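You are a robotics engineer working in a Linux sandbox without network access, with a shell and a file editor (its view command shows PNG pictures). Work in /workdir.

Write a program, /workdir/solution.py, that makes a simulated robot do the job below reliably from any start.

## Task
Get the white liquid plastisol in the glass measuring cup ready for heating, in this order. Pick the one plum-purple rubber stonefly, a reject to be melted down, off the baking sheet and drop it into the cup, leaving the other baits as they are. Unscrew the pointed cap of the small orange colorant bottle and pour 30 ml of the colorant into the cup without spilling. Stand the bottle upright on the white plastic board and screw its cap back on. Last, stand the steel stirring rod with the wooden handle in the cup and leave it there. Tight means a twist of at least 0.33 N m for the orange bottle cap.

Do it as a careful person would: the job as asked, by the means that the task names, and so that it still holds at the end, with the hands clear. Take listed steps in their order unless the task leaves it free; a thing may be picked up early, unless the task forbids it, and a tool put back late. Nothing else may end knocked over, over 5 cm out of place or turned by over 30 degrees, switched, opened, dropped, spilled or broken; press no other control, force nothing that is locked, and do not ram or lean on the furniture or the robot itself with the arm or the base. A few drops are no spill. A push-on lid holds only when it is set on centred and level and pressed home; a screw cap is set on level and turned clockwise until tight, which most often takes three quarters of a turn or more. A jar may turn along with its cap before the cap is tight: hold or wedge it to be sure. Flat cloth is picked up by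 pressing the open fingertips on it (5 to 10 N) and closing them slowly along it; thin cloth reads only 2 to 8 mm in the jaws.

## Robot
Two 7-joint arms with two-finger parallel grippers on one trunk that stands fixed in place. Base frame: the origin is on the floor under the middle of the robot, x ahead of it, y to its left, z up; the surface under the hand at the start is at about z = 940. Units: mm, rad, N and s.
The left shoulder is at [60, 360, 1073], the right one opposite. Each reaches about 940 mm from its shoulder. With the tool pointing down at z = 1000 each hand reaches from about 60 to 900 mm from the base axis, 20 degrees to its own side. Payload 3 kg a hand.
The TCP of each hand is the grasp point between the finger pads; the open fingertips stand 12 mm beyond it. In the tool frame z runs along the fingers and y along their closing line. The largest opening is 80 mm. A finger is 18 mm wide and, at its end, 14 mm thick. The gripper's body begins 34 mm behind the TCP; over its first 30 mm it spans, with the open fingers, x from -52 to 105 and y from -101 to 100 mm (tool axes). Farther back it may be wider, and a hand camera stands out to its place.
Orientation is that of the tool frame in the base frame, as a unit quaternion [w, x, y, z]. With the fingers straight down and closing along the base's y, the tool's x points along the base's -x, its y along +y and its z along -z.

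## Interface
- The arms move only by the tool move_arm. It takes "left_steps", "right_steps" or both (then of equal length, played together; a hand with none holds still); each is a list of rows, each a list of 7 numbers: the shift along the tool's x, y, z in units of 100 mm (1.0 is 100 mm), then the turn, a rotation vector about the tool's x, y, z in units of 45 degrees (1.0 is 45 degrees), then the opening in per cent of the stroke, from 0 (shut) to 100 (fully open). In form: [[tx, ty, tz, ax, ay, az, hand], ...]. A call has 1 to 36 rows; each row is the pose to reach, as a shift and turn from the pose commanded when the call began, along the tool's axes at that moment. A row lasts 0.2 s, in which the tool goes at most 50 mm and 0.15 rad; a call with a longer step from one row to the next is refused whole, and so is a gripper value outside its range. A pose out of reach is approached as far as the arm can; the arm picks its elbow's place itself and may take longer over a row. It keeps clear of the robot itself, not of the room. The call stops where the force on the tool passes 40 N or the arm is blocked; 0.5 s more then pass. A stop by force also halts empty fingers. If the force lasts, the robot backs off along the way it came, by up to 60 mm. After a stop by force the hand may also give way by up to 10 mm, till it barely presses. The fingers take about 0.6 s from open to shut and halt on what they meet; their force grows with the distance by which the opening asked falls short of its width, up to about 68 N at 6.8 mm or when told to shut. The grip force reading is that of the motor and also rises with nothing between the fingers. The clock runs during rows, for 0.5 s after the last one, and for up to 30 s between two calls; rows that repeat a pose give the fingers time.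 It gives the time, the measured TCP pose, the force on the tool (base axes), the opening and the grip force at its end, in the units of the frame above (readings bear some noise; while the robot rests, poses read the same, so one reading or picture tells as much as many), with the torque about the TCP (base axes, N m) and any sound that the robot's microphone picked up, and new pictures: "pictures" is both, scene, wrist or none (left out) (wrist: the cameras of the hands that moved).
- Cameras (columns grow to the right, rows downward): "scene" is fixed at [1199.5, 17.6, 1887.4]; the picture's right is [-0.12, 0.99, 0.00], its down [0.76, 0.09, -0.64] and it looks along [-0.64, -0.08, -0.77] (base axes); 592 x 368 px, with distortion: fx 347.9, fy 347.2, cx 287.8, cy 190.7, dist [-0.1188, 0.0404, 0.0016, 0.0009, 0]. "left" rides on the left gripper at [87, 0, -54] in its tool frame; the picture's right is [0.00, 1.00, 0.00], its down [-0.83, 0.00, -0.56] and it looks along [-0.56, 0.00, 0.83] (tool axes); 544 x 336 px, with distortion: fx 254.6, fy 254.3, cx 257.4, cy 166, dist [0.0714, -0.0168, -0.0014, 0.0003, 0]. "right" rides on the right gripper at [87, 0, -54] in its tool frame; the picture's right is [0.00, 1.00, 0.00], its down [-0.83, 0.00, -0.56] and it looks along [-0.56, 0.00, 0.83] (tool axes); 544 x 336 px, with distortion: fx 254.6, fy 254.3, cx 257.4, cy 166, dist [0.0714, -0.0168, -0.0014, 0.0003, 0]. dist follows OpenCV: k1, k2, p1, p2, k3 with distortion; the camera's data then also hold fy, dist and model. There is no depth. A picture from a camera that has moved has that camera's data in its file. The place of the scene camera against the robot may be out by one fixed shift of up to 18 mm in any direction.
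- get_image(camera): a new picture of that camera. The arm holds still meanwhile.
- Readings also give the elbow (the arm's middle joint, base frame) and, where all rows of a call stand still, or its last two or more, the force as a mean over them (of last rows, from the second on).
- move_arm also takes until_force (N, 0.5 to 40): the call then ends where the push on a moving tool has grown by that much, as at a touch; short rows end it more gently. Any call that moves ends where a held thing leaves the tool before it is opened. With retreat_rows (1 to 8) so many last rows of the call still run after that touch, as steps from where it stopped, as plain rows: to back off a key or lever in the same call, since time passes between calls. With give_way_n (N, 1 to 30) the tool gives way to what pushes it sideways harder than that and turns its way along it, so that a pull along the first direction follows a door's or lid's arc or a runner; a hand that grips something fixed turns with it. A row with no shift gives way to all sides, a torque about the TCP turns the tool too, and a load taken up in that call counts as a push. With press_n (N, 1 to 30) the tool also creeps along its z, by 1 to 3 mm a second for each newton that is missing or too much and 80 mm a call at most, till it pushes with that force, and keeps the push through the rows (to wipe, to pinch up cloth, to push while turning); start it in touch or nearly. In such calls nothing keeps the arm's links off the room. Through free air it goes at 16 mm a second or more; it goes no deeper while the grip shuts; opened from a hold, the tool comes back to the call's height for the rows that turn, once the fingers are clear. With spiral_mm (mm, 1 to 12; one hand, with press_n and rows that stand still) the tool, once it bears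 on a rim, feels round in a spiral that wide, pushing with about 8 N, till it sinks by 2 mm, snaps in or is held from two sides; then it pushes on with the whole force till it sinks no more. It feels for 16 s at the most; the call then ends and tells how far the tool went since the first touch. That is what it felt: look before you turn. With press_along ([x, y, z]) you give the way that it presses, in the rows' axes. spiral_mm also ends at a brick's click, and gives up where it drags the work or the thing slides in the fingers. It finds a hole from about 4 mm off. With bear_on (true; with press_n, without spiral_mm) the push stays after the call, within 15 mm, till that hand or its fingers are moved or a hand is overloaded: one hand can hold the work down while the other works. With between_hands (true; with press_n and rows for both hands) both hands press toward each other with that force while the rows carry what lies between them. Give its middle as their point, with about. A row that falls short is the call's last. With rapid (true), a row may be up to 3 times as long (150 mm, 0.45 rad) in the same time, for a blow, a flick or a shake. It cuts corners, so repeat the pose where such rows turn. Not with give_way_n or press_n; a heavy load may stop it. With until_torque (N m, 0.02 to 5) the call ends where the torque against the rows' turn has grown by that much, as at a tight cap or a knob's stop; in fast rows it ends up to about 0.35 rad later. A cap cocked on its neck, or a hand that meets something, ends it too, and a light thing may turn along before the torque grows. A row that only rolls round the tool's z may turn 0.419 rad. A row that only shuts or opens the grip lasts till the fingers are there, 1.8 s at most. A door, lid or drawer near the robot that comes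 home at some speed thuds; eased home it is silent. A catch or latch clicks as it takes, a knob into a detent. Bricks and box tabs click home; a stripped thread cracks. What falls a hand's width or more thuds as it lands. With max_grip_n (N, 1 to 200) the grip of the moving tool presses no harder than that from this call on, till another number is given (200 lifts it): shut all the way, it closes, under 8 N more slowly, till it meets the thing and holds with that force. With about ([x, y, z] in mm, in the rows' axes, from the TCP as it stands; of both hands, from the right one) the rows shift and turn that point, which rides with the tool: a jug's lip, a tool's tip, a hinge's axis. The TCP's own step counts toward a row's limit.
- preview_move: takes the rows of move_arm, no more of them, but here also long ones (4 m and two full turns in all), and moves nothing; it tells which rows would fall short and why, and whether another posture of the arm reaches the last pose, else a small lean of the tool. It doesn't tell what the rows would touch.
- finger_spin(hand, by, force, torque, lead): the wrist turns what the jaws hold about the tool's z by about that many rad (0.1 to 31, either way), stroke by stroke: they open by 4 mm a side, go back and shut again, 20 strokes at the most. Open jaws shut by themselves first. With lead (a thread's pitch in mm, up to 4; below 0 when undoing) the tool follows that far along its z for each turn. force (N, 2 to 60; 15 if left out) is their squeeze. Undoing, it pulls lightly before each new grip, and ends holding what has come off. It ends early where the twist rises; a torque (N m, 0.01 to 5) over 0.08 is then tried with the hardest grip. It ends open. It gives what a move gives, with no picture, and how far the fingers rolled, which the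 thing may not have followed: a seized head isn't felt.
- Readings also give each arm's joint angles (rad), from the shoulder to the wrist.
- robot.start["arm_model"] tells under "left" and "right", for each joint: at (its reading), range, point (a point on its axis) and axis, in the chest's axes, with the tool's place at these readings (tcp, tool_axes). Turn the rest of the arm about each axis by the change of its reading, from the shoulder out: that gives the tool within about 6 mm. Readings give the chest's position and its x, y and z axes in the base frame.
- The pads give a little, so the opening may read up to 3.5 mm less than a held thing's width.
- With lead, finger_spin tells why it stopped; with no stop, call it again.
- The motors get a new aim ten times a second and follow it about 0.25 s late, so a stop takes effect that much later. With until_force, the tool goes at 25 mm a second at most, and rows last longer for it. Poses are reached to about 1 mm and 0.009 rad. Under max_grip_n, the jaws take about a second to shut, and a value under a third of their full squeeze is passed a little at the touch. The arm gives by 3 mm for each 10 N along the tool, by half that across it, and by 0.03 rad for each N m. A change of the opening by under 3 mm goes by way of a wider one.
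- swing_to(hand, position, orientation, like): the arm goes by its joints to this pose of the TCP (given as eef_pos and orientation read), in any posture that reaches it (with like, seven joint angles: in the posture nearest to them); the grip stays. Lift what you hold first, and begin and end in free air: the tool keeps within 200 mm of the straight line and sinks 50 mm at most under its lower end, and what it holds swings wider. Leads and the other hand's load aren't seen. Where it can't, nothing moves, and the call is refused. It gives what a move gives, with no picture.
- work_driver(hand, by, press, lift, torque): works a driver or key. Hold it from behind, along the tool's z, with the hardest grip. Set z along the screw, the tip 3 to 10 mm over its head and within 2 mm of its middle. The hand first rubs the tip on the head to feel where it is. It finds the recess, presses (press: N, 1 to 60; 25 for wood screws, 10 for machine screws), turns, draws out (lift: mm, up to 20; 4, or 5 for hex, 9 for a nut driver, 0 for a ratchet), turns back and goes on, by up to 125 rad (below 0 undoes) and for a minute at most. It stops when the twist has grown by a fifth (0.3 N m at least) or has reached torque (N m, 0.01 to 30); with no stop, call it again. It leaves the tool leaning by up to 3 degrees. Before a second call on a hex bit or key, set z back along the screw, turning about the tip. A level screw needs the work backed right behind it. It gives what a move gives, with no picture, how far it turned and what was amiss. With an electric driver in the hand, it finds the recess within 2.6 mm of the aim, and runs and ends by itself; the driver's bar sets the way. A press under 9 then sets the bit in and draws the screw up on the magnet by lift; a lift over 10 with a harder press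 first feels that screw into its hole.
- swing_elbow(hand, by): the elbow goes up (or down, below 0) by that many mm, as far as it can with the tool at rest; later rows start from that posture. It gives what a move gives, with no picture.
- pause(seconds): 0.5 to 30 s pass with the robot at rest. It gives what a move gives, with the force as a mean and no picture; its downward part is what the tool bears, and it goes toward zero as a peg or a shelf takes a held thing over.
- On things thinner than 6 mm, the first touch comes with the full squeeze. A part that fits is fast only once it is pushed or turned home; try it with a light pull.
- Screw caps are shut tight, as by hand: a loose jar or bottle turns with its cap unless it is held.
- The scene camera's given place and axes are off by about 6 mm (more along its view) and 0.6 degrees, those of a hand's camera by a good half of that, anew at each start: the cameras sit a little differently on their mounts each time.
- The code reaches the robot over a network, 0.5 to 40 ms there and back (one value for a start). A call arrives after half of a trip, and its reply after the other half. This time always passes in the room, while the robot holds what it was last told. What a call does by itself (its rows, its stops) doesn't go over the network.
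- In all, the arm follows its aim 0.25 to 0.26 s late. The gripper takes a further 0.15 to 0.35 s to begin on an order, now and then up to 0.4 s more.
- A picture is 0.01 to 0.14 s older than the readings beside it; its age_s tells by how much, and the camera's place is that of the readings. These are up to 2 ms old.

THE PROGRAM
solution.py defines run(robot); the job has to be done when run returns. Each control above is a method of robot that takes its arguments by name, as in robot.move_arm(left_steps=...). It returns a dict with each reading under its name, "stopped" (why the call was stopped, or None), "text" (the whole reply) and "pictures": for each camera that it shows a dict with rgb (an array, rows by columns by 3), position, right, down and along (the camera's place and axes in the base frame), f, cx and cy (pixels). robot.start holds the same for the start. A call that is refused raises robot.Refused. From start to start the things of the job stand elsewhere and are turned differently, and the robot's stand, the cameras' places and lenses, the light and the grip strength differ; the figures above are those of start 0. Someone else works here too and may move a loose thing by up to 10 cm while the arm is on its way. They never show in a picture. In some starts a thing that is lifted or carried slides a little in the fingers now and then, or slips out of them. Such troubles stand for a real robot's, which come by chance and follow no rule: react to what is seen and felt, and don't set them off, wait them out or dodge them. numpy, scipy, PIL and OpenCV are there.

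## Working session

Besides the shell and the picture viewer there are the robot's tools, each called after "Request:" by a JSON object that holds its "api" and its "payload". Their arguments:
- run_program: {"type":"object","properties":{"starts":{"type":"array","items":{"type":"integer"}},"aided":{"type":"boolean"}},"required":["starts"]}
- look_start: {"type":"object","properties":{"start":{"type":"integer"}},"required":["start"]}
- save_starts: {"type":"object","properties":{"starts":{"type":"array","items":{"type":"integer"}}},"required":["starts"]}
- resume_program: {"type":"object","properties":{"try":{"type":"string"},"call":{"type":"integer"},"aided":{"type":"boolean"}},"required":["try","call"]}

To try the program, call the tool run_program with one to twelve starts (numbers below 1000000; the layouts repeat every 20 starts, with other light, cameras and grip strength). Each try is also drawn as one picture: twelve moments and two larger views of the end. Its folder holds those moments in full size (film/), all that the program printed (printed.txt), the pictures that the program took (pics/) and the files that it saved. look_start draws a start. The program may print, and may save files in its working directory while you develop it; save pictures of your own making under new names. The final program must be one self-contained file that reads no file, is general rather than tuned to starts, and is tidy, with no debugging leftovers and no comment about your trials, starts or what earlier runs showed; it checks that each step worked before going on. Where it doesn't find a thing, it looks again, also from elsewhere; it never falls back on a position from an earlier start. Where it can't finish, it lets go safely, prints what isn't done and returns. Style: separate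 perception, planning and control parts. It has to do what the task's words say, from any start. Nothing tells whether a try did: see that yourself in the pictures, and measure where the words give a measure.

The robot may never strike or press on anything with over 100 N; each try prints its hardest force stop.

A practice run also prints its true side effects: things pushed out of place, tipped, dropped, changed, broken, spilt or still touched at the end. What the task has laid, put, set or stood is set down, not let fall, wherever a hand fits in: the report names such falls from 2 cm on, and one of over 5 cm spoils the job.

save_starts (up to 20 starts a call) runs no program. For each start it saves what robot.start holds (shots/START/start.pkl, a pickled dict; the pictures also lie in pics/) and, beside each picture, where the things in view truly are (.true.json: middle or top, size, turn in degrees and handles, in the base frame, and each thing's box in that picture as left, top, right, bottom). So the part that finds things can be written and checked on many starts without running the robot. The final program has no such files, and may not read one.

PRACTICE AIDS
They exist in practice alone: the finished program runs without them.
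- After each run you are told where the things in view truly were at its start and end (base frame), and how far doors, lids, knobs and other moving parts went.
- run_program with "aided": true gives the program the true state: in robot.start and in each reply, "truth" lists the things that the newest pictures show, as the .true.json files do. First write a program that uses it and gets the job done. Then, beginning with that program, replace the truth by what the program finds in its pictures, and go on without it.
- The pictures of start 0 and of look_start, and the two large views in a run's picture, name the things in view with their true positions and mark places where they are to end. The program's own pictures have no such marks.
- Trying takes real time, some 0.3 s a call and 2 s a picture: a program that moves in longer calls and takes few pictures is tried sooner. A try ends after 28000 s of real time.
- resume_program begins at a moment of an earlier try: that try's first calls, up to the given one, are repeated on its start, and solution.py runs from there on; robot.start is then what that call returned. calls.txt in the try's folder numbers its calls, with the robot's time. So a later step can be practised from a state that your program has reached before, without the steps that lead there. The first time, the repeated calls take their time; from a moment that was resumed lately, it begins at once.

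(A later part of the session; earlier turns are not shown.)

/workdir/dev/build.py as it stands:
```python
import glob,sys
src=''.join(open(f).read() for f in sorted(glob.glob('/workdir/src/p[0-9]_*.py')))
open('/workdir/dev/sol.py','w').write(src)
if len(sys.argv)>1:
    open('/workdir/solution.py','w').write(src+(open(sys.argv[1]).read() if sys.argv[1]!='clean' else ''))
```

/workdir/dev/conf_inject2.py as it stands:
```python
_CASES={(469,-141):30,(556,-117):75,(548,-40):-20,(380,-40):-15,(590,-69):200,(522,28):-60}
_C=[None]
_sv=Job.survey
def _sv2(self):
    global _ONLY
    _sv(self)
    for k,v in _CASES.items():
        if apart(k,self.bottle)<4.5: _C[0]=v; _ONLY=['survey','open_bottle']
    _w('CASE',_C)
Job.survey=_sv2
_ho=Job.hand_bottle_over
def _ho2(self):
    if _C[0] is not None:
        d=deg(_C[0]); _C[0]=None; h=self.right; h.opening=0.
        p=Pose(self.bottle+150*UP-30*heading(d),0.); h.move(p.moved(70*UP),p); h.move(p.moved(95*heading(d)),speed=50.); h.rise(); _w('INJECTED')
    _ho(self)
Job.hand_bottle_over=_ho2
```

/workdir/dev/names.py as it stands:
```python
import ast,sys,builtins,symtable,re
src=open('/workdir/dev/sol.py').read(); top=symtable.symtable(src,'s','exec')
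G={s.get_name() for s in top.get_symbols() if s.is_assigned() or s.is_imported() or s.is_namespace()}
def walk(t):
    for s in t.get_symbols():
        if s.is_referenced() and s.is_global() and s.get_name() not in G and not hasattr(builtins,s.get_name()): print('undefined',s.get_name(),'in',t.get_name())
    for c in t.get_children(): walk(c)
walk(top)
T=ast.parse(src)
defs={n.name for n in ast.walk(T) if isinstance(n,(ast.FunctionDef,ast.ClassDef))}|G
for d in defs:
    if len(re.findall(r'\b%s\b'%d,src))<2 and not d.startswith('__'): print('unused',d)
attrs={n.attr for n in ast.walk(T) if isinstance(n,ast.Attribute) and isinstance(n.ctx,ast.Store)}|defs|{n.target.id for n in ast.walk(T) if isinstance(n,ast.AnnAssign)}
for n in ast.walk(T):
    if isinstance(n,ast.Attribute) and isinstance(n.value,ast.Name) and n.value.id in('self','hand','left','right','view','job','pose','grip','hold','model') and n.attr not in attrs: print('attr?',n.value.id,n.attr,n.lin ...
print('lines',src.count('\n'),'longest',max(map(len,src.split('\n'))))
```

Request:
{"api": "run_program", "payload": {"starts": [521,548,506,532,523,524,501,553], "aided": true}}

```text
start 521: the program ran to its end; ended at 426 s after 199 calls; force stops 0; side effects: none; picture: runs/049_start521/film.png
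truly, at the start (base frame, mm): plum stonefly middle [704.0, 218.0, 947.0], turned 37.0 degrees; measuring cup middle [424.0, -29.0, 998.0], turned 36.0 degrees; orange colorant bottle middle [469.0, -141.0, 1003.0], turned -59.0 degrees; white board top [742.0, -262.0, 950.0], turned -45.0 degrees; stirring rod middle [374.0, 94.0, 948.0], turned -146.0 degrees; orange bottle cap middle [469.0, -141.0, 1080.0], turned -59.0 degrees
truly, at the end (base frame, mm): measuring cup middle [424.0, -29.0, 998.0], turned 36.0 degrees; orange colorant bottle middle [693.0, -262.0, 1014.0], turned -47.0 degrees; white board top [742.0, -262.0, 950.0], turned -45.0 degrees; stirring rod middle [421.0, -46.0, 1035.0], turned 54.0 degrees; black stonefly middle [640.0, 356.0, 947.0], turned 10.0 degrees; black stonefly middle [659.0, 393.0, 947.0], turned 5.0 degrees; brown stonefly middle [701.0, 359.0, 947.0], turned 125.0 degrees; brown stonefly middle [725.0, 324.0, 947.0], turned 105.0 degrees
truly, parts that move: hook drawer slides from 0 (shut) to 300 (open) mm: 0 at the start, 0 to 0 on the way, 0 at the end; tool drawer slides from 0 (shut) to 300 (open) mm: 0 at the start, 0 to 0 on the way, 0 at the end
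The level in the cup has risen by 20.7 ml in all.
The level in the cup has risen by 31.3 ml in all.
Done.

start 548: the program ran to its end; ended at 451 s after 199 calls; force stops 0; side effects: none; picture: runs/049_start548/film.png
truly, at the start (base frame, mm): plum stonefly middle [704.0, 218.0, 947.0], turned 37.0 degrees; measuring cup middle [419.0, -43.0, 998.0], turned 144.0 degrees; orange colorant bottle middle [522.0, 28.0, 1003.0], turned 8.0 degrees; white board top [743.0, -261.0, 950.0], turned -45.0 degrees; stirring rod middle [327.0, 93.0, 948.0], turned -109.0 degrees; orange bottle cap middle [522.0, 28.0, 1080.0], turned 8.0 degrees; plastic board middle [743.0, -261.0, 945.0], turned -45.0 degrees; tub lid middle [703.0, 91.0, 999.0], turned -45.0 degrees
truly, at the end (base frame, mm): measuring cup middle [419.0, -43.0, 998.0], turned 144.0 degrees; orange colorant bottle middle [700.0, -215.0, 1014.0], turned 29.0 degrees; white board top [743.0, -261.0, 950.0], turned -45.0 degrees; stirring rod middle [380.0, -56.0, 1035.0], turned 48.0 degrees
truly, parts that move: hook drawer slides from 0 (shut) to 300 (open) mm: 0 at the start, 0 to 0 on the way, 0 at the end; tool drawer slides from 0 (shut) to 300 (open) mm: 0 at the start, 0 to 0 on the way, 0 at the end
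The level in the cup has risen by 21.9 ml in all.
The level in the cup has risen by 30.0 ml in all.
Done.

start 506: the program ran to its end; ended at 472 s after 224 calls; force stops 0; side effects: none; picture: runs/049_start506/film.png
truly, at the start (base frame, mm): plum stonefly middle [704.0, 218.0, 947.0], turned 37.0 degrees; measuring cup middle [406.0, 34.0, 998.0], turned -154.0 degrees; orange colorant bottle middle [556.0, -117.0, 1003.0], turned -140.0 degrees; white board top [742.0, -262.0, 950.0], turned -45.0 degrees; stirring rod middle [314.0, 139.0, 948.0], turned 48.0 degrees; orange bottle cap middle [556.0, -117.0, 1080.0], turned -140.0 degrees; plastic board middle [742.0, -262.0, 945.0], turned -45.0 degrees
truly, at the end (base frame, mm): measuring cup middle [406.0, 34.0, 998.0], turned -154.0 degrees; orange colorant bottle middle [660.0, -224.0, 1014.0], turned -112.0 degrees; white board top [742.0, -262.0, 950.0], turned -45.0 degrees; stirring rod middle [365.0, 0.0, 1035.0], turned 46.0 degrees
truly, parts that move: hook drawer slides from 0 (shut) to 300 (open) mm: 0 at the start, 0 to 0 on the way, 0 at the end; tool drawer slides from 0 (shut) to 300 (open) mm: 0 at the start, 0 to 0 on the way, 0 at the end
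The level in the cup has risen by 19.8 ml in all.
The level in the cup has risen by 32.0 ml in all.
Done.

start 532: the program ran to its end; ended at 425 s after 200 calls; force stops 0; side effects: none; picture: runs/049_start532/film.png
truly, at the start (base frame, mm): plum stonefly middle [704.0, 289.0, 947.0], turned 37.0 degrees; measuring cup middle [496.0, 117.0, 998.0], turned -41.0 degrees; orange colorant bottle middle [378.0, 76.0, 1003.0], turned 151.0 degrees; white board top [742.0, -191.0, 950.0], turned -45.0 degrees; stirring rod middle [307.0, 186.0, 948.0], turned 63.0 degrees; orange bottle cap middle [378.0, 76.0, 1080.0], turned 151.0 degrees
truly, at the end (base frame, mm): measuring cup middle [496.0, 117.0, 998.0], turned -41.0 degrees; orange colorant bottle middle [622.0, -189.0, 1014.0], turned -120.0 degrees; white board top [742.0, -191.0, 950.0], turned -45.0 degrees; stirring rod middle [499.0, 72.0, 1035.0], turned 71.0 degrees; black stonefly middle [640.0, 427.0, 947.0], turned 10.0 degrees; tub lid middle [703.0, 161.0, 999.0], turned -45.0 degrees; brown stonefly middle [726.0, 394.0, 947.0], turned 105.0 degrees; bait tub middle [703.0, 161.0, 974.0], turned -45.0 degrees
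truly, parts that move: tool drawer slides from 0 (shut) to 300 (open) mm: 0 at the start, 0 to 0 on the way, 0 at the end; hook drawer slides from 0 (shut) to 300 (open) mm: 0 at the start, 0 to 0 on the way, 0 at the end
The level in the cup has risen by 20.5 ml in all.
The level in the cup has risen by 29.9 ml in all.
Done.

start 523: the program ran to its end; ended at 471 s after 217 calls; force stops 0; side effects: none; picture: runs/049_start523/film.png
truly, at the start (base frame, mm): plum stonefly middle [739.0, 183.0, 947.0], turned 37.0 degrees; measuring cup middle [546.0, 2.0, 998.0], turned 131.0 degrees; orange colorant bottle middle [440.0, -65.0, 1003.0], turned 45.0 degrees; white board top [778.0, -297.0, 950.0], turned -45.0 degrees; stirring rod middle [408.0, 119.0, 948.0], turned -88.0 degrees; orange bottle cap middle [440.0, -65.0, 1080.0], turned 45.0 degrees; tub lid middle [738.0, 55.0, 999.0], turned -45.0 degrees; plastic board middle [778.0, -297.0, 945.0], turned -45.0 degrees
truly, at the end (base frame, mm): measuring cup middle [546.0, 2.0, 998.0], turned 131.0 degrees; orange colorant bottle middle [689.0, -298.0, 1014.0], turned 58.0 degrees; white board top [778.0, -297.0, 950.0], turned -45.0 degrees; stirring rod middle [517.0, -13.0, 1035.0], turned 64.0 degrees; black stonefly middle [675.0, 321.0, 947.0], turned 10.0 degrees; black stonefly middle [695.0, 357.0, 947.0], turned 5.0 degrees; brown stonefly middle [737.0, 324.0, 947.0], turned 125.0 degrees; orange bottle cap middle [689.0, -298.0, 1091.0], turned 139.0 degrees
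truly, parts that move: hook drawer slides from 0 (shut) to 300 (open) mm: 0 at the start, 0 to 0 on the way, 0 at the end; tool drawer slides from 0 (shut) to 300 (open) mm: 0 at the start, 0 to 0 on the way, 0 at the end
Trying again: the right hand ended 9 mm short (stopped in row 7 (right hand): the held thing left the tool; the commanded pose is now the measured one).
The level in the cup has risen by 22.0 ml in all.
The level in the cup has risen by 31.4 ml in all.
Done.

start 524: the program ran to its end; ended at 451 s after 221 calls; force stops 0; side effects: none; picture: runs/049_start524/film.png
truly, at the start (base frame, mm): plum stonefly middle [739.0, 183.0, 947.0], turned 37.0 degrees; measuring cup middle [451.0, 84.0, 998.0], turned 44.0 degrees; orange colorant bottle middle [424.0, -59.0, 1003.0], turned -112.0 degrees; white board top [778.0, -297.0, 950.0], turned -45.0 degrees; stirring rod middle [414.0, 209.0, 948.0], turned 48.0 degrees; orange bottle cap middle [424.0, -59.0, 1080.0], turned -112.0 degrees; plastic board middle [778.0, -297.0, 945.0], turned -45.0 degrees; tub lid middle [738.0, 55.0, 999.0], turned -45.0 degrees
truly, at the end (base frame, mm): measuring cup middle [451.0, 84.0, 998.0], turned 44.0 degrees; orange colorant bottle middle [687.0, -252.0, 1014.0], turned -97.0 degrees; white board top [778.0, -297.0, 950.0], turned -45.0 degrees; stirring rod middle [446.0, 71.0, 1035.0], turned 54.0 degrees; black stonefly middle [675.0, 321.0, 947.0], turned 10.0 degrees; black stonefly middle [695.0, 357.0, 947.0], turned 5.0 degrees; brown stonefly middle [737.0, 324.0, 947.0], turned 125.0 degrees
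truly, parts that move: hook drawer slides from 0 (shut) to 300 (open) mm: 0 at the start, 0 to 0 on the way, 0 at the end; tool drawer slides from 0 (shut) to 300 (open) mm: 0 at the start, 0 to 0 on the way, 0 at the end
The level in the cup has risen by 19.4 ml in all.
The level in the cup has risen by 31.4 ml in all.
Done.

start 501: the program ran to its end; ended at 422 s after 195 calls; force stops 0; side effects: none; picture: runs/049_start501/film.png
truly, at the start (base frame, mm): plum stonefly middle [704.0, 218.0, 947.0], turned 37.0 degrees; measuring cup middle [424.0, -29.0, 998.0], turned 36.0 degrees; orange colorant bottle middle [469.0, -141.0, 1003.0], turned -59.0 degrees; white board top [743.0, -261.0, 950.0], turned -45.0 degrees; stirring rod middle [374.0, 94.0, 948.0], turned -146.0 degrees; orange bottle cap middle [469.0, -141.0, 1080.0], turned -59.0 degrees; tub lid middle [703.0, 91.0, 999.0], turned -45.0 degrees; plastisol puck middle [703.0, 91.0, 967.0], turned -45.0 degrees; bait tub middle [703.0, 91.0, 974.0], turned -45.0 degrees; amber grub middle [771.0, 81.0, 949.0]
truly, at the end (base frame, mm): measuring cup middle [424.0, -29.0, 998.0], turned 36.0 degrees; orange colorant bottle middle [698.0, -264.0, 1014.0], turned -47.0 degrees; white board top [743.0, -261.0, 950.0], turned -45.0 degrees; stirring rod middle [419.0, -43.0, 1035.0], turned 50.0 degrees
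truly, parts that move: hook drawer slides from 0 (shut) to 300 (open) mm: 0 at the start, 0 to 0 on the way, 0 at the end; tool drawer slides from 0 (shut) to 300 (open) mm: 0 at the start, 0 to 0 on the way, 0 at the end
The level in the cup has risen by 20.6 ml in all.
The level in the cup has risen by 32.0 ml in all.
Done.

start 553: the program ran to its end; ended at 438 s after 199 calls; force stops 0; side effects: none; picture: runs/049_start553/film.png
truly, at the start (base frame, mm): plum stonefly middle [739.0, 254.0, 947.0], turned 37.0 degrees; measuring cup middle [399.0, 54.0, 998.0], turned -126.0 degrees; orange colorant bottle middle [523.0, 19.0, 1003.0], turned 48.0 degrees; white board top [778.0, -226.0, 950.0], turned -45.0 degrees; stirring rod middle [499.0, 148.0, 948.0], turned 132.0 degrees; orange bottle cap middle [523.0, 19.0, 1080.0], turned 48.0 degrees; tub lid middle [738.0, 126.0, 999.0], turned -45.0 degrees; black stonefly middle [675.0, 392.0, 947.0], turned 10.0 degrees; plastic board middle [778.0, -226.0, 945.0], turned -45.0 degrees
truly, at the end (base frame, mm): measuring cup middle [399.0, 54.0, 998.0], turned -126.0 degrees; orange colorant bottle middle [690.0, -180.0, 1014.0], turned 73.0 degrees; white board top [778.0, -226.0, 950.0], turned -45.0 degrees; stirring rod middle [354.0, 29.0, 1035.0], turned 15.0 degrees; black stonefly middle [675.0, 392.0, 947.0], turned 10.0 degrees; black stonefly middle [695.0, 428.0, 947.0], turned 5.0 degrees; brown stonefly middle [737.0, 395.0, 947.0], turned 125.0 degrees; brown stonefly middle [761.0, 359.0, 947.0], turned 105.0 degrees
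truly, parts that move: tool drawer slides from 0 (shut) to 300 (open) mm: 0 at the start, 0 to 0 on the way, 0 at the end; hook drawer slides from 0 (shut) to 300 (open) mm: 0 at the start, 0 to 0 on the way, 0 at the end
The level in the cup has risen by 19.7 ml in all.
The level in the cup has risen by 30.6 ml in all.
Done.
```

```bash
cd /workdir; cp dev/conf_inject2.py dev/conf.py; python3 dev/build.py dev/foot.py; grep -n "Trying\|left the tool" -B6 -A14 runs/049_start523/log.txt | cut -c1-220 | head -60
```

```text
163-[62 100s 87]   pic right gap 47.5 cup [546   2 998] y131 t0 | bottle [ 440  -65 1003] y45 t0 | board [ 778 -297  950] y-45 t0 | rod [408 119 948] y-88 t0 | cap [ 440  -65 1080] y45 t0 r[ 0.8 -0.2 45.7]
164-[62 100s 87]   find_bottle [439.27 -65.86 940.  ]
165-[65 107s 93]   pic right gap 47.5 cup [546   2 998] y131 t0 | bottle [ 440  -65 1003] y45 t0 | board [ 778 -297  950] y-45 t0 | rod [408 119 948] y-88 t0 | cap [ 440  -65 1080] y45 t0 r[-1.1  1.5 46.5]
166-[65 107s 93]   find_bottle [440.78 -65.7  940.  ]
167-[67 111s 96]   feel right False [ 439.5  -65.2 1070.8] to end [-0.52  0.58 -0.2 ] F [-0.4 -1.6 -0.2]
168-[68 113s 98]   grip right (0.0,) 22.8
169:[69 115s 100]   ! move_arm ['stopped in row 7 (right hand): the held thing left the tool; the commanded pose is now the measured one']
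170:[69 115s 100] PRINT Trying again: the right hand ended 9 mm short (stopped in row 7 (right hand): the held thing left the tool; the commanded pose is now the measured one).
171-[72 122s 106]   pic right gap 48.5 cup [546   2 998] y131 t0 | bottle [ 439  -63 1003] y38 t0 | board [ 778 -297  950] y-45 t0 | rod [408 119 948] y-88 t0 | cap [ 439  -63 1080] y38 t0 r[-0.7 -2.6 46.5]
172-[72 122s 106]   find_bottle [437.85 -63.99 940.  ]
173-[75 129s 112]   pic right gap 48.5 cup [546   2 998] y131 t0 | bottle [ 439  -63 1003] y38 t0 | board [ 778 -297  950] y-45 t0 | rod [408 119 948] y-88 t0 | cap [ 439  -63 1080] y38 t0 r[-1.2  1.  47.6]
174-[75 129s 112]   find_bottle [439.38 -63.77 940.  ]
175-[80 135s 118]   feel right False [ 439.4  -63.7 1070.9] to end [ 0.78  0.18 -0.1 ] F [ 0.1  0.5 -0.1]
176-[81 137s 119]   grip right (0.0,) 22.5
177-[94 159s 147]   grip left (0.0,) 42.7
178-[95 160s 149]   grip right (38.0,) 37.6
179-[97 201s 200]   ! finger_spin ['fingers rolled: -8.029', 'strokes: 4', 'stopped: it has come off its thread and is still held']
180-[97 201s 200]   spin (-12.0, 40.0, 1.0) -8.029 [ 685.7 -299.1 1220.1] 23.1
181-[103 220s 232]   ! move_arm ["stopped in row 20 (right hand): the force on the tool changed by as much as was asked; the commanded pose now lies on the row's line, as far along as "]
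182-[103 220s 232]   feel right True [ 803.3 -291.7  964.7] to end [-0.6   1.32  6.7 ] F [-0.1  0.2  0.6]
183-[105 222s 235]   grip right (0.0, 4.0) 23.3
184-[106 224s 236]   grip right (29.3,) 29.2
```

Request:
{"api": "run_program", "payload": {"starts": [261,267], "aided": true}}

```text
start 261: the program ran to its end; ended at 236 s after 101 calls; force stops 0; side effects: dropper orange is still touched; picture: runs/050_start261/film.png
truly, at the start (base frame, mm): plum stonefly middle [704.0, 218.0, 947.0], turned 37.0 degrees; measuring cup middle [424.0, -29.0, 998.0], turned 36.0 degrees; orange colorant bottle middle [469.0, -141.0, 1003.0], turned -59.0 degrees; white board top [742.0, -262.0, 950.0], turned -45.0 degrees; stirring rod middle [374.0, 94.0, 948.0], turned -146.0 degrees; orange bottle cap middle [469.0, -141.0, 1080.0], turned -59.0 degrees; tub lid middle [703.0, 90.0, 999.0], turned -45.0 degrees; black stonefly middle [640.0, 356.0, 947.0], turned 10.0 degrees; plastisol puck middle [703.0, 90.0, 967.0], turned -45.0 degrees; bait tub middle [703.0, 90.0, 974.0], turned -45.0 degrees; black stonefly middle [659.0, 393.0, 947.0], turned 5.0 degrees; brown stonefly middle [701.0, 359.0, 947.0], turned 125.0 degrees; brown stonefly middle [725.0, 324.0, 947.0], turned 105.0 degrees; baking sheet middle [752.0, 195.0, 952.0], turned -43.0 degrees; amber grub middle [771.0, 81.0, 949.0]; lime stonefly middle [815.0, 240.0, 948.0]
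truly, at the end (base frame, mm): plum stonefly middle [704.0, 218.0, 947.0], turned 37.0 degrees; measuring cup middle [424.0, -29.0, 998.0], turned 36.0 degrees; orange colorant bottle middle [640.0, 151.0, 1277.0], turned -131.0 degrees; white board top [742.0, -262.0, 950.0], turned -45.0 degrees; stirring rod middle [374.0, 94.0, 948.0], turned -146.0 degrees; plastic board middle [742.0, -262.0, 945.0], turned -45.0 degrees; orange bottle cap middle [814.0, -329.0, 973.0], turned -146.0 degrees; tub lid middle [703.0, 90.0, 999.0], turned -45.0 degrees; plastisol puck middle [703.0, 90.0, 967.0], turned -45.0 degrees; bait tub middle [703.0, 90.0, 974.0], turned -45.0 degrees; tool drawer middle [820.0, -274.0, 835.0], slid to 0.0 (shut 0.0, open 300.0); baking sheet middle [752.0, 195.0, 952.0], turned -43.0 degrees; amber grub middle [771.0, 81.0, 949.0]; olive grub middle [796.0, 95.0, 949.0], turned -43.0 degrees; olive grub middle [811.0, 109.0, 949.0], turned -43.0 degrees; olive grub middle [827.0, 120.0, 949.0], turned -43.0 degrees
truly, parts that move: hook drawer slides from 0 (shut) to 300 (open) mm: 0 at the start, 0 to 0 on the way, 0 at the end; tool drawer slides from 0 (shut) to 300 (open) mm: 0 at the start, 0 to 0 on the way, 0 at the end
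Done.

start 267: the program ran to its end; ended at 238 s after 115 calls; force stops 0; side effects: dropper orange is still touched; picture: runs/050_start267/film.png
truly, at the start (base frame, mm): plum stonefly middle [739.0, 254.0, 947.0], turned 37.0 degrees; measuring cup middle [482.0, 98.0, 998.0], turned 109.0 degrees; orange colorant bottle middle [590.0, -69.0, 1003.0], turned -119.0 degrees; white board top [778.0, -226.0, 950.0], turned -45.0 degrees; stirring rod middle [374.0, 176.0, 948.0], turned 45.0 degrees; orange bottle cap middle [590.0, -69.0, 1080.0], turned -119.0 degrees; black stonefly middle [675.0, 392.0, 947.0], turned 10.0 degrees; tub lid middle [738.0, 126.0, 999.0], turned -45.0 degrees; black stonefly middle [695.0, 428.0, 947.0], turned 5.0 degrees; brown stonefly middle [737.0, 395.0, 947.0], turned 125.0 degrees; plastisol puck middle [738.0, 126.0, 967.0], turned -45.0 degrees; brown stonefly middle [761.0, 359.0, 947.0], turned 105.0 degrees; bait tub middle [738.0, 126.0, 974.0], turned -45.0 degrees
truly, at the end (base frame, mm): plum stonefly middle [739.0, 254.0, 947.0], turned 37.0 degrees; measuring cup middle [482.0, 98.0, 998.0], turned 109.0 degrees; orange colorant bottle middle [642.0, 149.0, 1281.0], turned 51.0 degrees; white board top [778.0, -226.0, 950.0], turned -45.0 degrees; stirring rod middle [374.0, 176.0, 948.0], turned 45.0 degrees; orange bottle cap middle [772.0, -304.0, 973.0], turned -125.0 degrees; plastic board middle [778.0, -226.0, 945.0], turned -45.0 degrees; tub lid middle [738.0, 126.0, 999.0], turned -45.0 degrees; plastisol puck middle [738.0, 126.0, 967.0], turned -45.0 degrees; bait tub middle [738.0, 126.0, 974.0], turned -45.0 degrees; tool drawer middle [856.0, -238.0, 835.0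], slid to 0.0 (shut 0.0, open 300.0); amber grub middle [807.0, 117.0, 949.0]; baking sheet middle [788.0, 231.0, 952.0], turned -43.0 degrees; olive grub middle [832.0, 131.0, 949.0], turned -43.0 degrees; olive grub middle [846.0, 144.0, 949.0], turned -43.0 degrees; olive grub middle [863.0, 156.0, 949.0], turned -43.0 degrees
truly, parts that move: tool drawer slides from 0 (shut) to 300 (open) mm: 0 at the start, 0 to 0 on the way, 0 at the end; hook drawer slides from 0 (shut) to 300 (open) mm: 0 at the start, 0 to 0 on the way, 0 at the end
Done.
```

```bash
cd /workdir; : > dev/conf.py; python3 dev/build.py clean; python3 dev/names.py; cat src/p2_plan.py
```

```text
attr? self STEP 451
attr? self STEP 452
attr? self MARGIN 451
attr? self MARGIN 452
attr? self MARGIN 452
attr? self STEP 457
attr? self STEP 457
attr? self MARGIN 457
lines 2010 longest 125
# ========================================= Planning =========================================

TRAVEL_Z = TABLE_Z + 195.0      # a hand that points down clears all things from this height on
HANDOVER_Z = TABLE_Z + 195.0    # the height at which the left hand takes the bottle from the right
NO_BALLS = np.zeros((0, 4))
BALL_SLACK = 7.0        # the balls that cover an arm are generous and may overlap an obstacle by this much
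STRETCHED_ELBOW = 0.9   # with less bend than this in its elbow, an arm is near the end of its reach
BODY_GRIP, CAP_GRIP = 57.0, 131.0       # where the bottle is held, above its base
FLY_OPENING, TURNING_OPENING, ROD_OPENING, CAP_OPENING, WIDE_OPEN = 26.0, 32.0, 34.0, 48.0, 80.0
READY_PITCH, STEEPEST_PITCH = 75.0, 107.0       # degrees from upright: nothing runs out of the bottle yet; it runs fully
POUR_PER_ROW, POUR_LAG = 2.93, 2.5      # ml that run in each row of steep tipping, and that a pour falls short of it


@dataclass
class Pose:
    """A pose of the TCP. At yaw 0 and tilt 0 the fingers point down and close along y; tilt raises the camera."""
    position: np.ndarray
    yaw: float
    tilt: float = 0.0

    @property
    def axes(self):
        return turned([0, 0, self.yaw]) @ np.diag([-1.0, 1.0, -1.0]) @ turned([0, self.tilt, 0])

    @classmethod
    def placing(cls, in_tool, point, yaw, tilt):
        """The pose that brings a point which rides with the tool to the given point."""
        return cls(point - cls(point, yaw, tilt).axes @ in_tool, yaw, tilt)

    def point(self, in_tool):
        return self.position + np.asarray(in_tool, float) @ self.axes.T

    def moved(self, shift):
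        return Pose(self.position + shift, self.yaw, self.tilt)

    def shifted(self, in_tool):
        return Pose(self.point(in_tool), self.yaw, self.tilt)

    def at(self, z):
        return Pose(at_height(self.position, z), self.yaw, self.tilt)

    def towards(self, other, share):
        return Pose(self.position + share * (other.position - self.position),
                    self.yaw + share * (other.yaw - self.yaw), self.tilt + share * (other.tilt - self.tilt))


def camera_pose(place, yaw, tilt):
    return Pose.placing(CAMERA_IN_TOOL, np.asarray(place, float), yaw, tilt)


class ArmModel:
    """Kinematics and rough shape of one arm."""

    def __init__(self, start, side):
        model, chest = start["arm_model"][side], np.array(start["chest position"], float)
        self.side, self.mirror = side, 1 if side == "left" else -1
        self.zero = np.array(model["at"], float)
        self.low, self.high = np.array(model["range"], float).T
        self.points, self.tcp = np.array(model["point"]) + chest, np.array(model["tcp"]) + chest
        self.directions = np.array(model["axis"]) / np.linalg.norm(model["axis"], axis=1, keepdims=True)
        self.tool_axes = np.array(model["tool_axes"], float).T

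    def outward(self, point):
        """The bearing of a point from the shoulder."""
        return bearing(point - self.points[0])

    def unwound(self, yaw, point):
        """The same yaw, by whole turns nearest to the middle of the wrist's range."""
        middle = self.outward(point) + self.mirror * (self.low[6] + self.high[6]) / 2
        return middle + wrap(yaw - middle)

    def chain(self, joints):
        """TCP, tool axes, and a point and the direction of each joint's axis."""
        turn, shift, points, directions = np.eye(3), np.zeros(3), [], []
        for point, direction, angle in zip(self.points, self.directions, joints - self.zero):
            points.append(turn @ point + shift)
            directions.append(turn @ direction)
            step = cv2.Rodrigues(directions[-1] * angle)[0]
            turn, shift = step @ turn, step @ (shift - points[-1]) + points[-1]
        return turn @ self.tcp + shift, turn @ self.tool_axes, np.array(points), np.array(directions)

    def solve(self, pose, joints=None, margin=0.08):
        """Joint angles for the pose, near the given ones or else with the elbow up; None if out of reach."""
        if joints is None:
            outward = self.outward(pose.position)
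            joints = [-self.mirror * outward, 0.3, 0.0, 1.6, 0.0, 1.4, self.mirror * (pose.yaw - outward)]
        joints, axes = np.clip(joints, self.low + margin, self.high - margin), pose.axes
        for _ in range(40):
            tcp, tool_axes, points, directions = self.chain(joints)
            error = np.r_[(pose.position - tcp) / 300, cv2.Rodrigues(axes @ tool_axes.T)[0].ravel()]
            if np.abs(error).max() < 1e-3:
                return joints
            jacobian = np.vstack([np.cross(directions, tcp - points).T / 300, directions.T])
            step = jacobian.T @ np.linalg.solve(jacobian @ jacobian.T + 1e-3 * np.eye(6), error)
            joints = np.clip(joints + step * min(1.0, 0.4 / np.abs(step).max()), self.low + margin, self.high - margin)
        return None

    def reaches(self, poses, joints=None):
        """Whether the arm can pass through the poses one after the other."""
        for pose in poses:
            joints = self.solve(pose, joints)
            if joints is None:
                return False
        return True

    def link_balls(self, joints):
        """Balls (x, y, z, radius) that cover wrist and forearm."""
        _, _, points, directions = self.chain(joints)
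        wrist, side, back = points[4], -self.mirror * directions[5], self.mirror * directions[4]
        balls = [((wrist + points[6]) / 2, 50), (points[3], 75)]
        balls += [(wrist + out * side + length * back, radius) for out, length, radius in (
            (0, 0, 56), (80, 0, 56), (88, 55, 40), (80, 110, 36), (45, 165, 48), (0, 215, 58), (0, 270, 58), (0, 330, 60))]
        return np.array([[*centre, radius] for centre, radius in balls])


def hand_balls(pose, gap):
    """Balls (x, y, z, radius) that cover fingers, gripper body, camera and last link."""
    finger = (7, 4, 9), (9, -8, 11), (14, -22, 13)
    balls = [(0, side * (gap / 2 + y), z, radius) for side in (-1, 1) for y, z, radius in finger]
    balls += [(x, y, z, 16) for x in (-13, 13) for y in np.linspace(-86, 86, 11) for z in (-50, -68, -86)]
    balls += [(-33, 0, -54, 22), (87, 0, -58, 24), (55, 0, -75, 14), (0, -62, -122, 28), (0, 70, -112, 24)]
    balls += [(0, 0, z, 44) for z in (-135, -170, -205, -245)]
    balls = np.array(balls, float)
    return np.c_[pose.point(balls[:, :3]), balls[:, 3]]


def swept_balls(model, poses, joints, gap):
    """Balls that cover the arm and its hand in each of the poses."""
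    balls = [model.link_balls(joints)]
    for pose in poses:
        solved = model.solve(pose, joints)
        balls += [hand_balls(pose, gap), model.link_balls(joints if solved is None else solved)]
    return np.vstack(balls)


def post(point, radius, height):
    """An obstacle: an upright cylinder on the table."""
    return [point[0], point[1], radius, TABLE_Z + height]


def cup_posts(axis, handle):
    return [post(axis + distance * heading(handle), radius, CUP_HEIGHT)
            for distance, radius in ((0, 56), (-42, 24), (62, 10), (75, 10), (88, 10))]


def clearance(balls, posts):
    posts = np.array(posts, float).reshape(-1, 1, 4)
    beside = np.linalg.norm(balls[:, :2] - posts[..., :2], axis=2) - posts[..., 2]
    above = balls[:, 2] - posts[..., 3]
    gaps = np.hypot(np.maximum(beside, 0), np.maximum(above, 0)) + np.minimum(np.maximum(beside, above), 0)
    return float(np.min(gaps - balls[:, 3], initial=np.inf))


def ball_gap(balls, others):
    gaps = np.linalg.norm(balls[:, None, :3] - others[:, :3], axis=2) - balls[:, 3:] - others[:, 3]
    return float(np.min(gaps, initial=np.inf))


def fingertips(pose, gap):
    return pose.point([[0, side * (gap / 2 + 7), 12] for side in (-1, 1)])


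def drawn_in(model, pose, joints):
    """The pose, drawn toward the shoulder as far as is needed where the arm would be stretched."""
    inward = -heading(model.outward(pose.position))
    for draw in range(0, 181, 10):
        solved = model.solve(pose.moved((draw - 12) * inward), joints)
        if solved is not None:
            return pose.moved(draw * inward) if solved[3] < STRETCHED_ELBOW else pose
    return pose


def plan_way(model, start, end, joints=None):
    """Poses that lead from start to end, or to as near it as the arm reaches."""
    count = 1 + int(max(np.linalg.norm(end.position - start.position) / 55, abs(end.yaw - start.yaw) / 0.45))
    return [drawn_in(model, start.towards(end, (step + 1) / count), joints) for step in range(count)]


def plan_look_down(model, place, yaw):
    """Yaw and tilt, near the given yaw, with which the camera looks down from the place and the arm is not stretched."""
    def cost(way):
        joints = model.solve(camera_pose(place, *way))
        return np.inf if joints is None else abs(way[0] - yaw) - 6 * min(joints[3], 1.1) - 4 * way[1]

    yaws = model.outward(place) + model.mirror * deg(np.arange(-150, 91, 30))
    return min(product(yaws, deg([25, 10])), key=cost)


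def plan_fly_grip(model, fly, posts, last=None):
    """The pose and the opening for gripping the fly, as nearly across its body as the obstacles allow; or None.

    If a grip was planned before, one like that last one is preferred.
    """
    options, skews = [], deg([0, -10, 10, -20, 20, -32, 32, -45, 45, -60, 60, -75, 75, 90, -90])
    for flip, skew, tilt, shift in product((0, np.pi), skews, deg([0, 15, -15, 25, 35]), (0, -4, 4)):
        yaw, opening = model.unwound(fly.yaw + flip + skew, fly.point), max(FLY_OPENING, 52 * abs(np.sin(skew)))
        height = 5 + 12 * np.cos(tilt) + 9 * abs(np.sin(tilt))
        pose = Pose(at_height(fly.point + shift * heading(yaw), TABLE_Z + height), yaw, tilt)
        room = clearance(hand_balls(pose, opening), posts)
        twist = 0.5 * abs(yaw - model.outward(fly.point)) if last is None else 3 * abs(yaw - last.yaw)
        if room > 0:
            options.append((min(room, 10) - 14 * abs(skew) - 20 * abs(tilt) - 2 * abs(shift) - twist, pose, opening))
    for _, pose, opening in sorted(options, key=lambda option: -option[0]):
        if model.reaches([pose.at(TRAVEL_Z), pose]):
            return pose, opening
    return None


@dataclass
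class Stand:
    """Where on the board the bottle and its loose cap are stood."""
    pose: Pose              # the left hand's level pose
    hand_side: int          # +1 or -1: the side to which its wrist is flipped as long as it holds the bottle
    balls: np.ndarray       # cover the left arm and the bottle
    cap_rest: Pose          # the right hand's pose


def board_directions(left, board):
    """Along the board toward the left shoulder, and across it toward the baking sheet."""
    toward = heading(board.yaw) * np.sign(heading(board.yaw) @ (left.points[0] - board.point))
    return toward, np.cross(toward, UP)


def is_within(board, point, length, width):
    """Whether the point lies in a rectangle of that size round the board's middle."""
    along, across = (abs((point - board.point) @ heading(board.yaw + turn)) for turn in (0, np.pi / 2))
    return along < length / 2 and across < width / 2


def stand_room(left, pose, joints, board, posts):
    """How far the left arm stays from the obstacles, the board and the sheet's rim when it holds the bottle there."""
    hand, links = hand_balls(pose, WIDE_OPEN), left.link_balls(joints)
    low = np.vstack([hand[(hand[:, :3] - pose.position) @ pose.axes[:, 2] < -100], links])
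    beside = np.maximum(BOARD_WIDTH / 2 + 5 - (low[:, :3] - board.point) @ board_directions(left, board)[1], 0)
    to_rim = np.hypot(beside, low[:, 2] - TABLE_Z - SHEET_RIM) - low[:, 3] - 3
    to_board = links[:, 2] - links[:, 3] - board.point[2]
    return min(clearance(np.vstack([hand, links]), posts), to_rim.min(), to_board.min())


def first_free(model, poses, posts, other_balls=NO_BALLS, margin=5.0):
    """The first pose to which the hand can come down with that margin from the obstacles and the other arm; or None."""
    def is_clear(balls):
        return min(clearance(balls, posts), ball_gap(balls, other_balls)) > margin

    for pose in poses:
        if is_clear(np.vstack([hand_balls(pose.moved(lift * UP), CAP_OPENING) for lift in (0, 40, 80, 120)])):
            joints = model.solve(pose)
            if joints is not None and is_clear(model.link_balls(joints)) and model.reaches([pose.moved(110 * UP)], joints):
                return pose
    return None


def cap_grips(right, cap):
    """Upright poses for gripping the standing cap by its skirt, the better first."""
    yaws = right.outward(cap.point) + deg(sorted(range(-150, 151, 20), key=lambda angle: abs(angle - 120)))
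    return [Pose(cap.point + 13 * UP, yaw) for yaw in yaws if cap.side is None]


def leaning_cap_grips(right, cap):
    """Poses for a cap that stands far out, or that lies; a lying one is best taken leaning toward its tip."""
    if cap.side is None:
        return [Pose(cap.point + 15 * UP, right.outward(cap.point) + deg(150), tilt) for tilt in deg([25, 45])]
    point = cap.point + 4 * heading(cap.side) + 19 * UP
    return [Pose(point, right.unwound(cap.side + np.pi, point), tilt) for tilt in deg([-27, -15, 0, 20])]


def cap_rests(right, board):
    """Poses for standing the cap on the board, from its middle outward."""
    spots = level_grid(board.point, 120.0, 20.0, board.yaw)[3:-3].reshape(-1, 3)
    choices = [cap_grips(right, Cap(spot, None))[:5] for spot in sorted(spots, key=lambda spot: apart(spot, board.point))]
    return [pose for poses in choices if right.reaches([poses[0].at(TRAVEL_Z)]) for pose in poses]


def cap_settings(rest, cap, grip_tilt):
    """Poses at its rest in which the gripped cap is upright, or so nearly that it settles on its skirt."""
    tilt = grip_tilt if cap.side is None else deg(60)
    return [Pose(rest.position, yaw, tilt) for yaw in (rest.yaw, *deg([130, 145, 160, 110, 90]))]


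def plan_righting(right, fallen, spot, posts):
    """The pose for gripping the fallen bottle, and the one in which it then stands upright on the spot; or None."""
    for skew, height, tilt in product(deg([0, 12, -12, 24, -24]), (57, 72, 45, 84), deg([-12, 0])):
        point = fallen.point + height * heading(fallen.yaw)
        grip = first_free(right, [Pose(point, right.unwound(fallen.yaw + np.pi + skew, point), tilt)], posts, margin=0.0)
        yaws = right.outward(spot) + deg([-90, -70, 90, 110, 70])
        rest = grip and first_free(right, [Pose(spot + height * UP, yaw, tilt + np.pi / 2) for yaw in yaws], posts)
        if rest:
            return grip, rest
    return None


def plan_stand(left, right, board, posts, hand_sides):
    """Where and how the left hand holds the bottle on the board, clear of all else and in the right's reach; or None."""
    toward, inward = board_directions(left, board)
    options, swings, rests = [], deg(np.arange(10, 61, 5)), cap_rests(right, board)
    for hand_side, along, across, swing in product(hand_sides, (100, 85, 58, 30), (-68, -35, 0, 35), swings):
        spot = board.point + along * toward + across * inward
        outward = left.outward(spot)
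        pose = Pose(spot + BODY_GRIP * UP, outward + hand_side * (np.pi - swing), np.pi / 2)
        if clearance(hand_balls(pose, WIDE_OPEN), posts) < 0:
            continue
        joints = left.solve(pose, [-outward, 0.9, 0.0, 1.1, 2.4 * hand_side, 0.6, 0.5 * hand_side], 0.15)
        if joints is None or joints[3] < 0.75:
            continue
        room = stand_room(left, pose, joints, board, posts)
        worth = min(room, 35) + 25 * min(joints[3], 1.2) + 3 * hand_side - 0.08 * abs(across) - 0.3 * max(along - 85, 0)
        if room > -BALL_SLACK:
            options.append((worth + 3 * min(room - 5, 0), pose, hand_side, joints))
    for _, pose, hand_side, joints in sorted(options, key=lambda option: -option[0]):
        over = at_height(pose.position, HANDOVER_Z + CAP_GRIP - BODY_GRIP + 35)
        if right.reaches([Pose(over, right.unwound(pose.yaw, over))]):
            bottle = [(*pose.point([height - BODY_GRIP, 0, 0]), BOTTLE_RADIUS) for height in range(20, 111, 15)]
            balls = np.vstack([swept_balls(left, [pose], joints, 2 * BOTTLE_RADIUS), bottle])
            cap_rest = first_free(right, rests, posts, balls, 18.0) or first_free(right, rests, posts, balls, 9.0)
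            if cap_rest is not None:
                return Stand(pose, hand_side, balls, cap_rest)
    return None


def plan_level_wait(left, hand_side):
    """A pose high over the table, and its joint angles, in which the left hand is already level."""
    place = np.array([640.0, 150.0, TABLE_Z + 330])
    pose = Pose(place, left.outward(place) + hand_side * deg(145), np.pi / 2)
    return pose, left.solve(pose, [-left.outward(place), 0.4, 0.0, 1.6, 2.4 * hand_side, 0.6, 0.5 * hand_side])


def pour_pose(cup, yaw, pitch, base, axis):
    """The pose that has the held bottle (base, axis in tool axes) tipped by pitch, its lip over the cup's middle."""
    tilt = np.pi / 2 - pitch + np.arctan2(axis[2], axis[0])
    lip = base + MOUTH_HEIGHT * axis + MOUTH_RADIUS * np.cross(axis, [0, 1, 0])
    pose = Pose.placing(lip, cup, yaw, tilt)
    lowest = min(pose.point(base + height * axis)[2] for height in (0, 100)) - BOTTLE_RADIUS * np.sin(pitch)
    return pose.moved((TABLE_Z + CUP_HEIGHT + 20 - lowest) * UP)


def plan_tipping(volume):
    """The bottle's pitch in degrees, row by row, that pours so many ml. Tipped steeply, it runs at an even rate."""
    start, rate = 92.5, 7.0
    middle = (volume + POUR_LAG) / POUR_PER_ROW / 2 + (start - READY_PITCH) / rate
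    rows = np.arange(1, np.ceil(2 * middle) + 2)
    return np.clip(READY_PITCH + rate * (middle - np.abs(rows - middle)), READY_PITCH, STEEPEST_PITCH)


def plan_gauge(right, cup, handle, posts, left_balls):
    """A pose in which the right camera sees the liquid from the side while the left hand pours, or None."""
    best, most = None, -np.inf
    for side, distance in product(deg(np.arange(-130, 21, 10)), (200, 230)):
        place = cup + distance * heading(side) + (LIQUID_HEIGHT + 75) * UP
        pose = camera_pose(place, right.unwound(side + np.pi, place), deg(-35))
        joints = right.solve(pose)
        if joints is None or joints[3] > 2.55 or joints[5] < 0.6:
            continue
        balls = np.vstack([hand_balls(pose, 0), hand_balls(pose.moved(100 * UP), 0), right.link_balls(joints)])
        room = min(clearance(balls, posts), ball_gap(balls, left_balls) - 15)
        worth = min(room, 20) + 30 * min(abs(wrap(side - handle)), deg(50)) - 0.2 * distance - 3 * abs(side - deg(-60))
        if room > 5 and worth > most:
            best, most = pose, worth
    return best


def rod_path(cup, yaw, rod, grip):
    """Poses of the hand that has gripped the rod: high over the cup, just over it, deep in it, and leaning near the rim."""
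    tip = (at_height(rod.point + ROD_STEEL * heading(rod.yaw), TABLE_Z + 4) - grip.position) @ grip.axes
    butt = (at_height(rod.point - ROD_HANDLE * heading(rod.yaw), TABLE_Z + ROD_AXIS_HEIGHT) - grip.position) @ grip.axes
    upright = np.pi / 2 + np.arctan2(butt[2] - tip[2], butt[0] - tip[0])
    stages = (0, CUP_HEIGHT + 45, 25), (0, CUP_HEIGHT + 10, 15), (8, CUP_FLOOR + 36, 17), (20, CUP_FLOOR + 12, 29)
    return [Pose.placing(tip, cup + offset * heading(yaw) + height * UP, yaw, upright - deg(lean))
            for offset, height, lean in stages]


def plan_rod_entry(model, cup, handle, rod, grip):
    """The path on which the gripped rod goes into the cup, or None."""
    for swing in deg([95, 80, 104, 60, 45, -80]):
        yaw = model.outward(cup) + model.mirror * swing
        path = rod_path(cup, yaw, rod, grip)
        if abs(wrap(yaw - handle)) > deg(24) and model.reaches([Pose(path[0].position, yaw)] + path):
            return path
    return None


def rod_grip(model, rod, ahead, flip=0.0, tilt=0.0):
    """The pose for gripping the lying rod so far ahead of the joint of handle and steel."""
    point = at_height(rod.point + ahead * heading(rod.yaw), TABLE_Z + 15)
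    return Pose(point, model.unwound(rod.yaw + flip, point), tilt)


def rod_room(grip, posts):
    return min(clearance(hand_balls(grip.moved(lift * UP), ROD_OPENING), posts) for lift in (0, 25, 50, 75))


def clear_rod_ways(model, rod, ways, posts, free_table):
    """Of the ways (cost, ahead, flip, tilt) to grip the rod, those with room for the hand, the best first."""
    options = []
    for cost, *way in ways:
        grip = rod_grip(model, rod, *way)
        room, for_fingers = rod_room(grip, posts), free_table(fingertips(grip, ROD_OPENING)).min()
        if room >= 0:
            options.append((cost - min(room, 15) - 0.5 * min(for_fingers, 12), grip, way))
    for _, grip, way in sorted(options, key=lambda option: option[0]):
        if model.reaches([grip.at(TRAVEL_Z), grip]):
            yield way


HANDLE_WAYS = [(0.15 * abs(back - 42) + 10 * abs(tilt - deg(8)), -back, 0.0, -tilt)
               for back, tilt in product((42, 32, 52, 60, 22), deg([8, 0, 15, 22]))]
SHIFTING_WAYS = [(0.03 * abs(ahead - 60) + 0.1 * flip + 15 * abs(tilt), ahead, flip, tilt)
                 for ahead, flip, tilt in product((-62, -45, -25, *range(20, 141, 15)), (0.0, np.pi), deg([0, 22, -22]))]


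def plan_rod_place(model, rod, way, posts, free_table):
    """Where the rod, gripped in that way, can be laid so that its handle is free; or None."""
    def room(pose):
        return min(clearance(hand_balls(pose, ROD_OPENING), posts), free_table(fingertips(pose, ROD_OPENING)).min() - 5)

    options, grip, joints = [], rod_grip(model, rod, *way), level_grid(rod.point, 420.0, 20.0).reshape(-1, 3)
    for yaw in deg(np.arange(-180, 180, 20)):
        line = np.arange(-ROD_HANDLE, ROD_STEEL + 1, 10.0)[:, None] * heading(yaw)
        margins = free_table(joints[:, None] + line).min(axis=1)
        for joint, margin in zip(joints[margins > 12], margins[margins > 12]):
            laid = Lying(joint, yaw)
            grips = rod_grip(model, laid, *way), rod_grip(model, laid, -42)
            least = min(margin, *map(room, grips))
            if least > 5:
                cost = 3 * abs(grips[0].yaw - grip.yaw) + 0.02 * apart(joint, rod.point) - min(least, 30)
                options.append((cost, laid, grips))
    for _, laid, grips in sorted(options, key=lambda option: option[0])[:40]:
        if all(model.reaches([pose.at(TRAVEL_Z), pose]) for pose in grips):
            return laid
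    return None
```

```bash
cd /workdir; cp solution.py dev/clean_v46.py; grep -c "truth\|open(" solution.py; md5sum solution.py; ls runs | sed 's/.*start//' | sort -n | uniq | awk '$1>=270' | tr '\n' ' '
```

```text
0
f249d9279b5a2ffd261ef8fca91652e2  solution.py
271 276 501 506 521 523 524 532 548 553 
```

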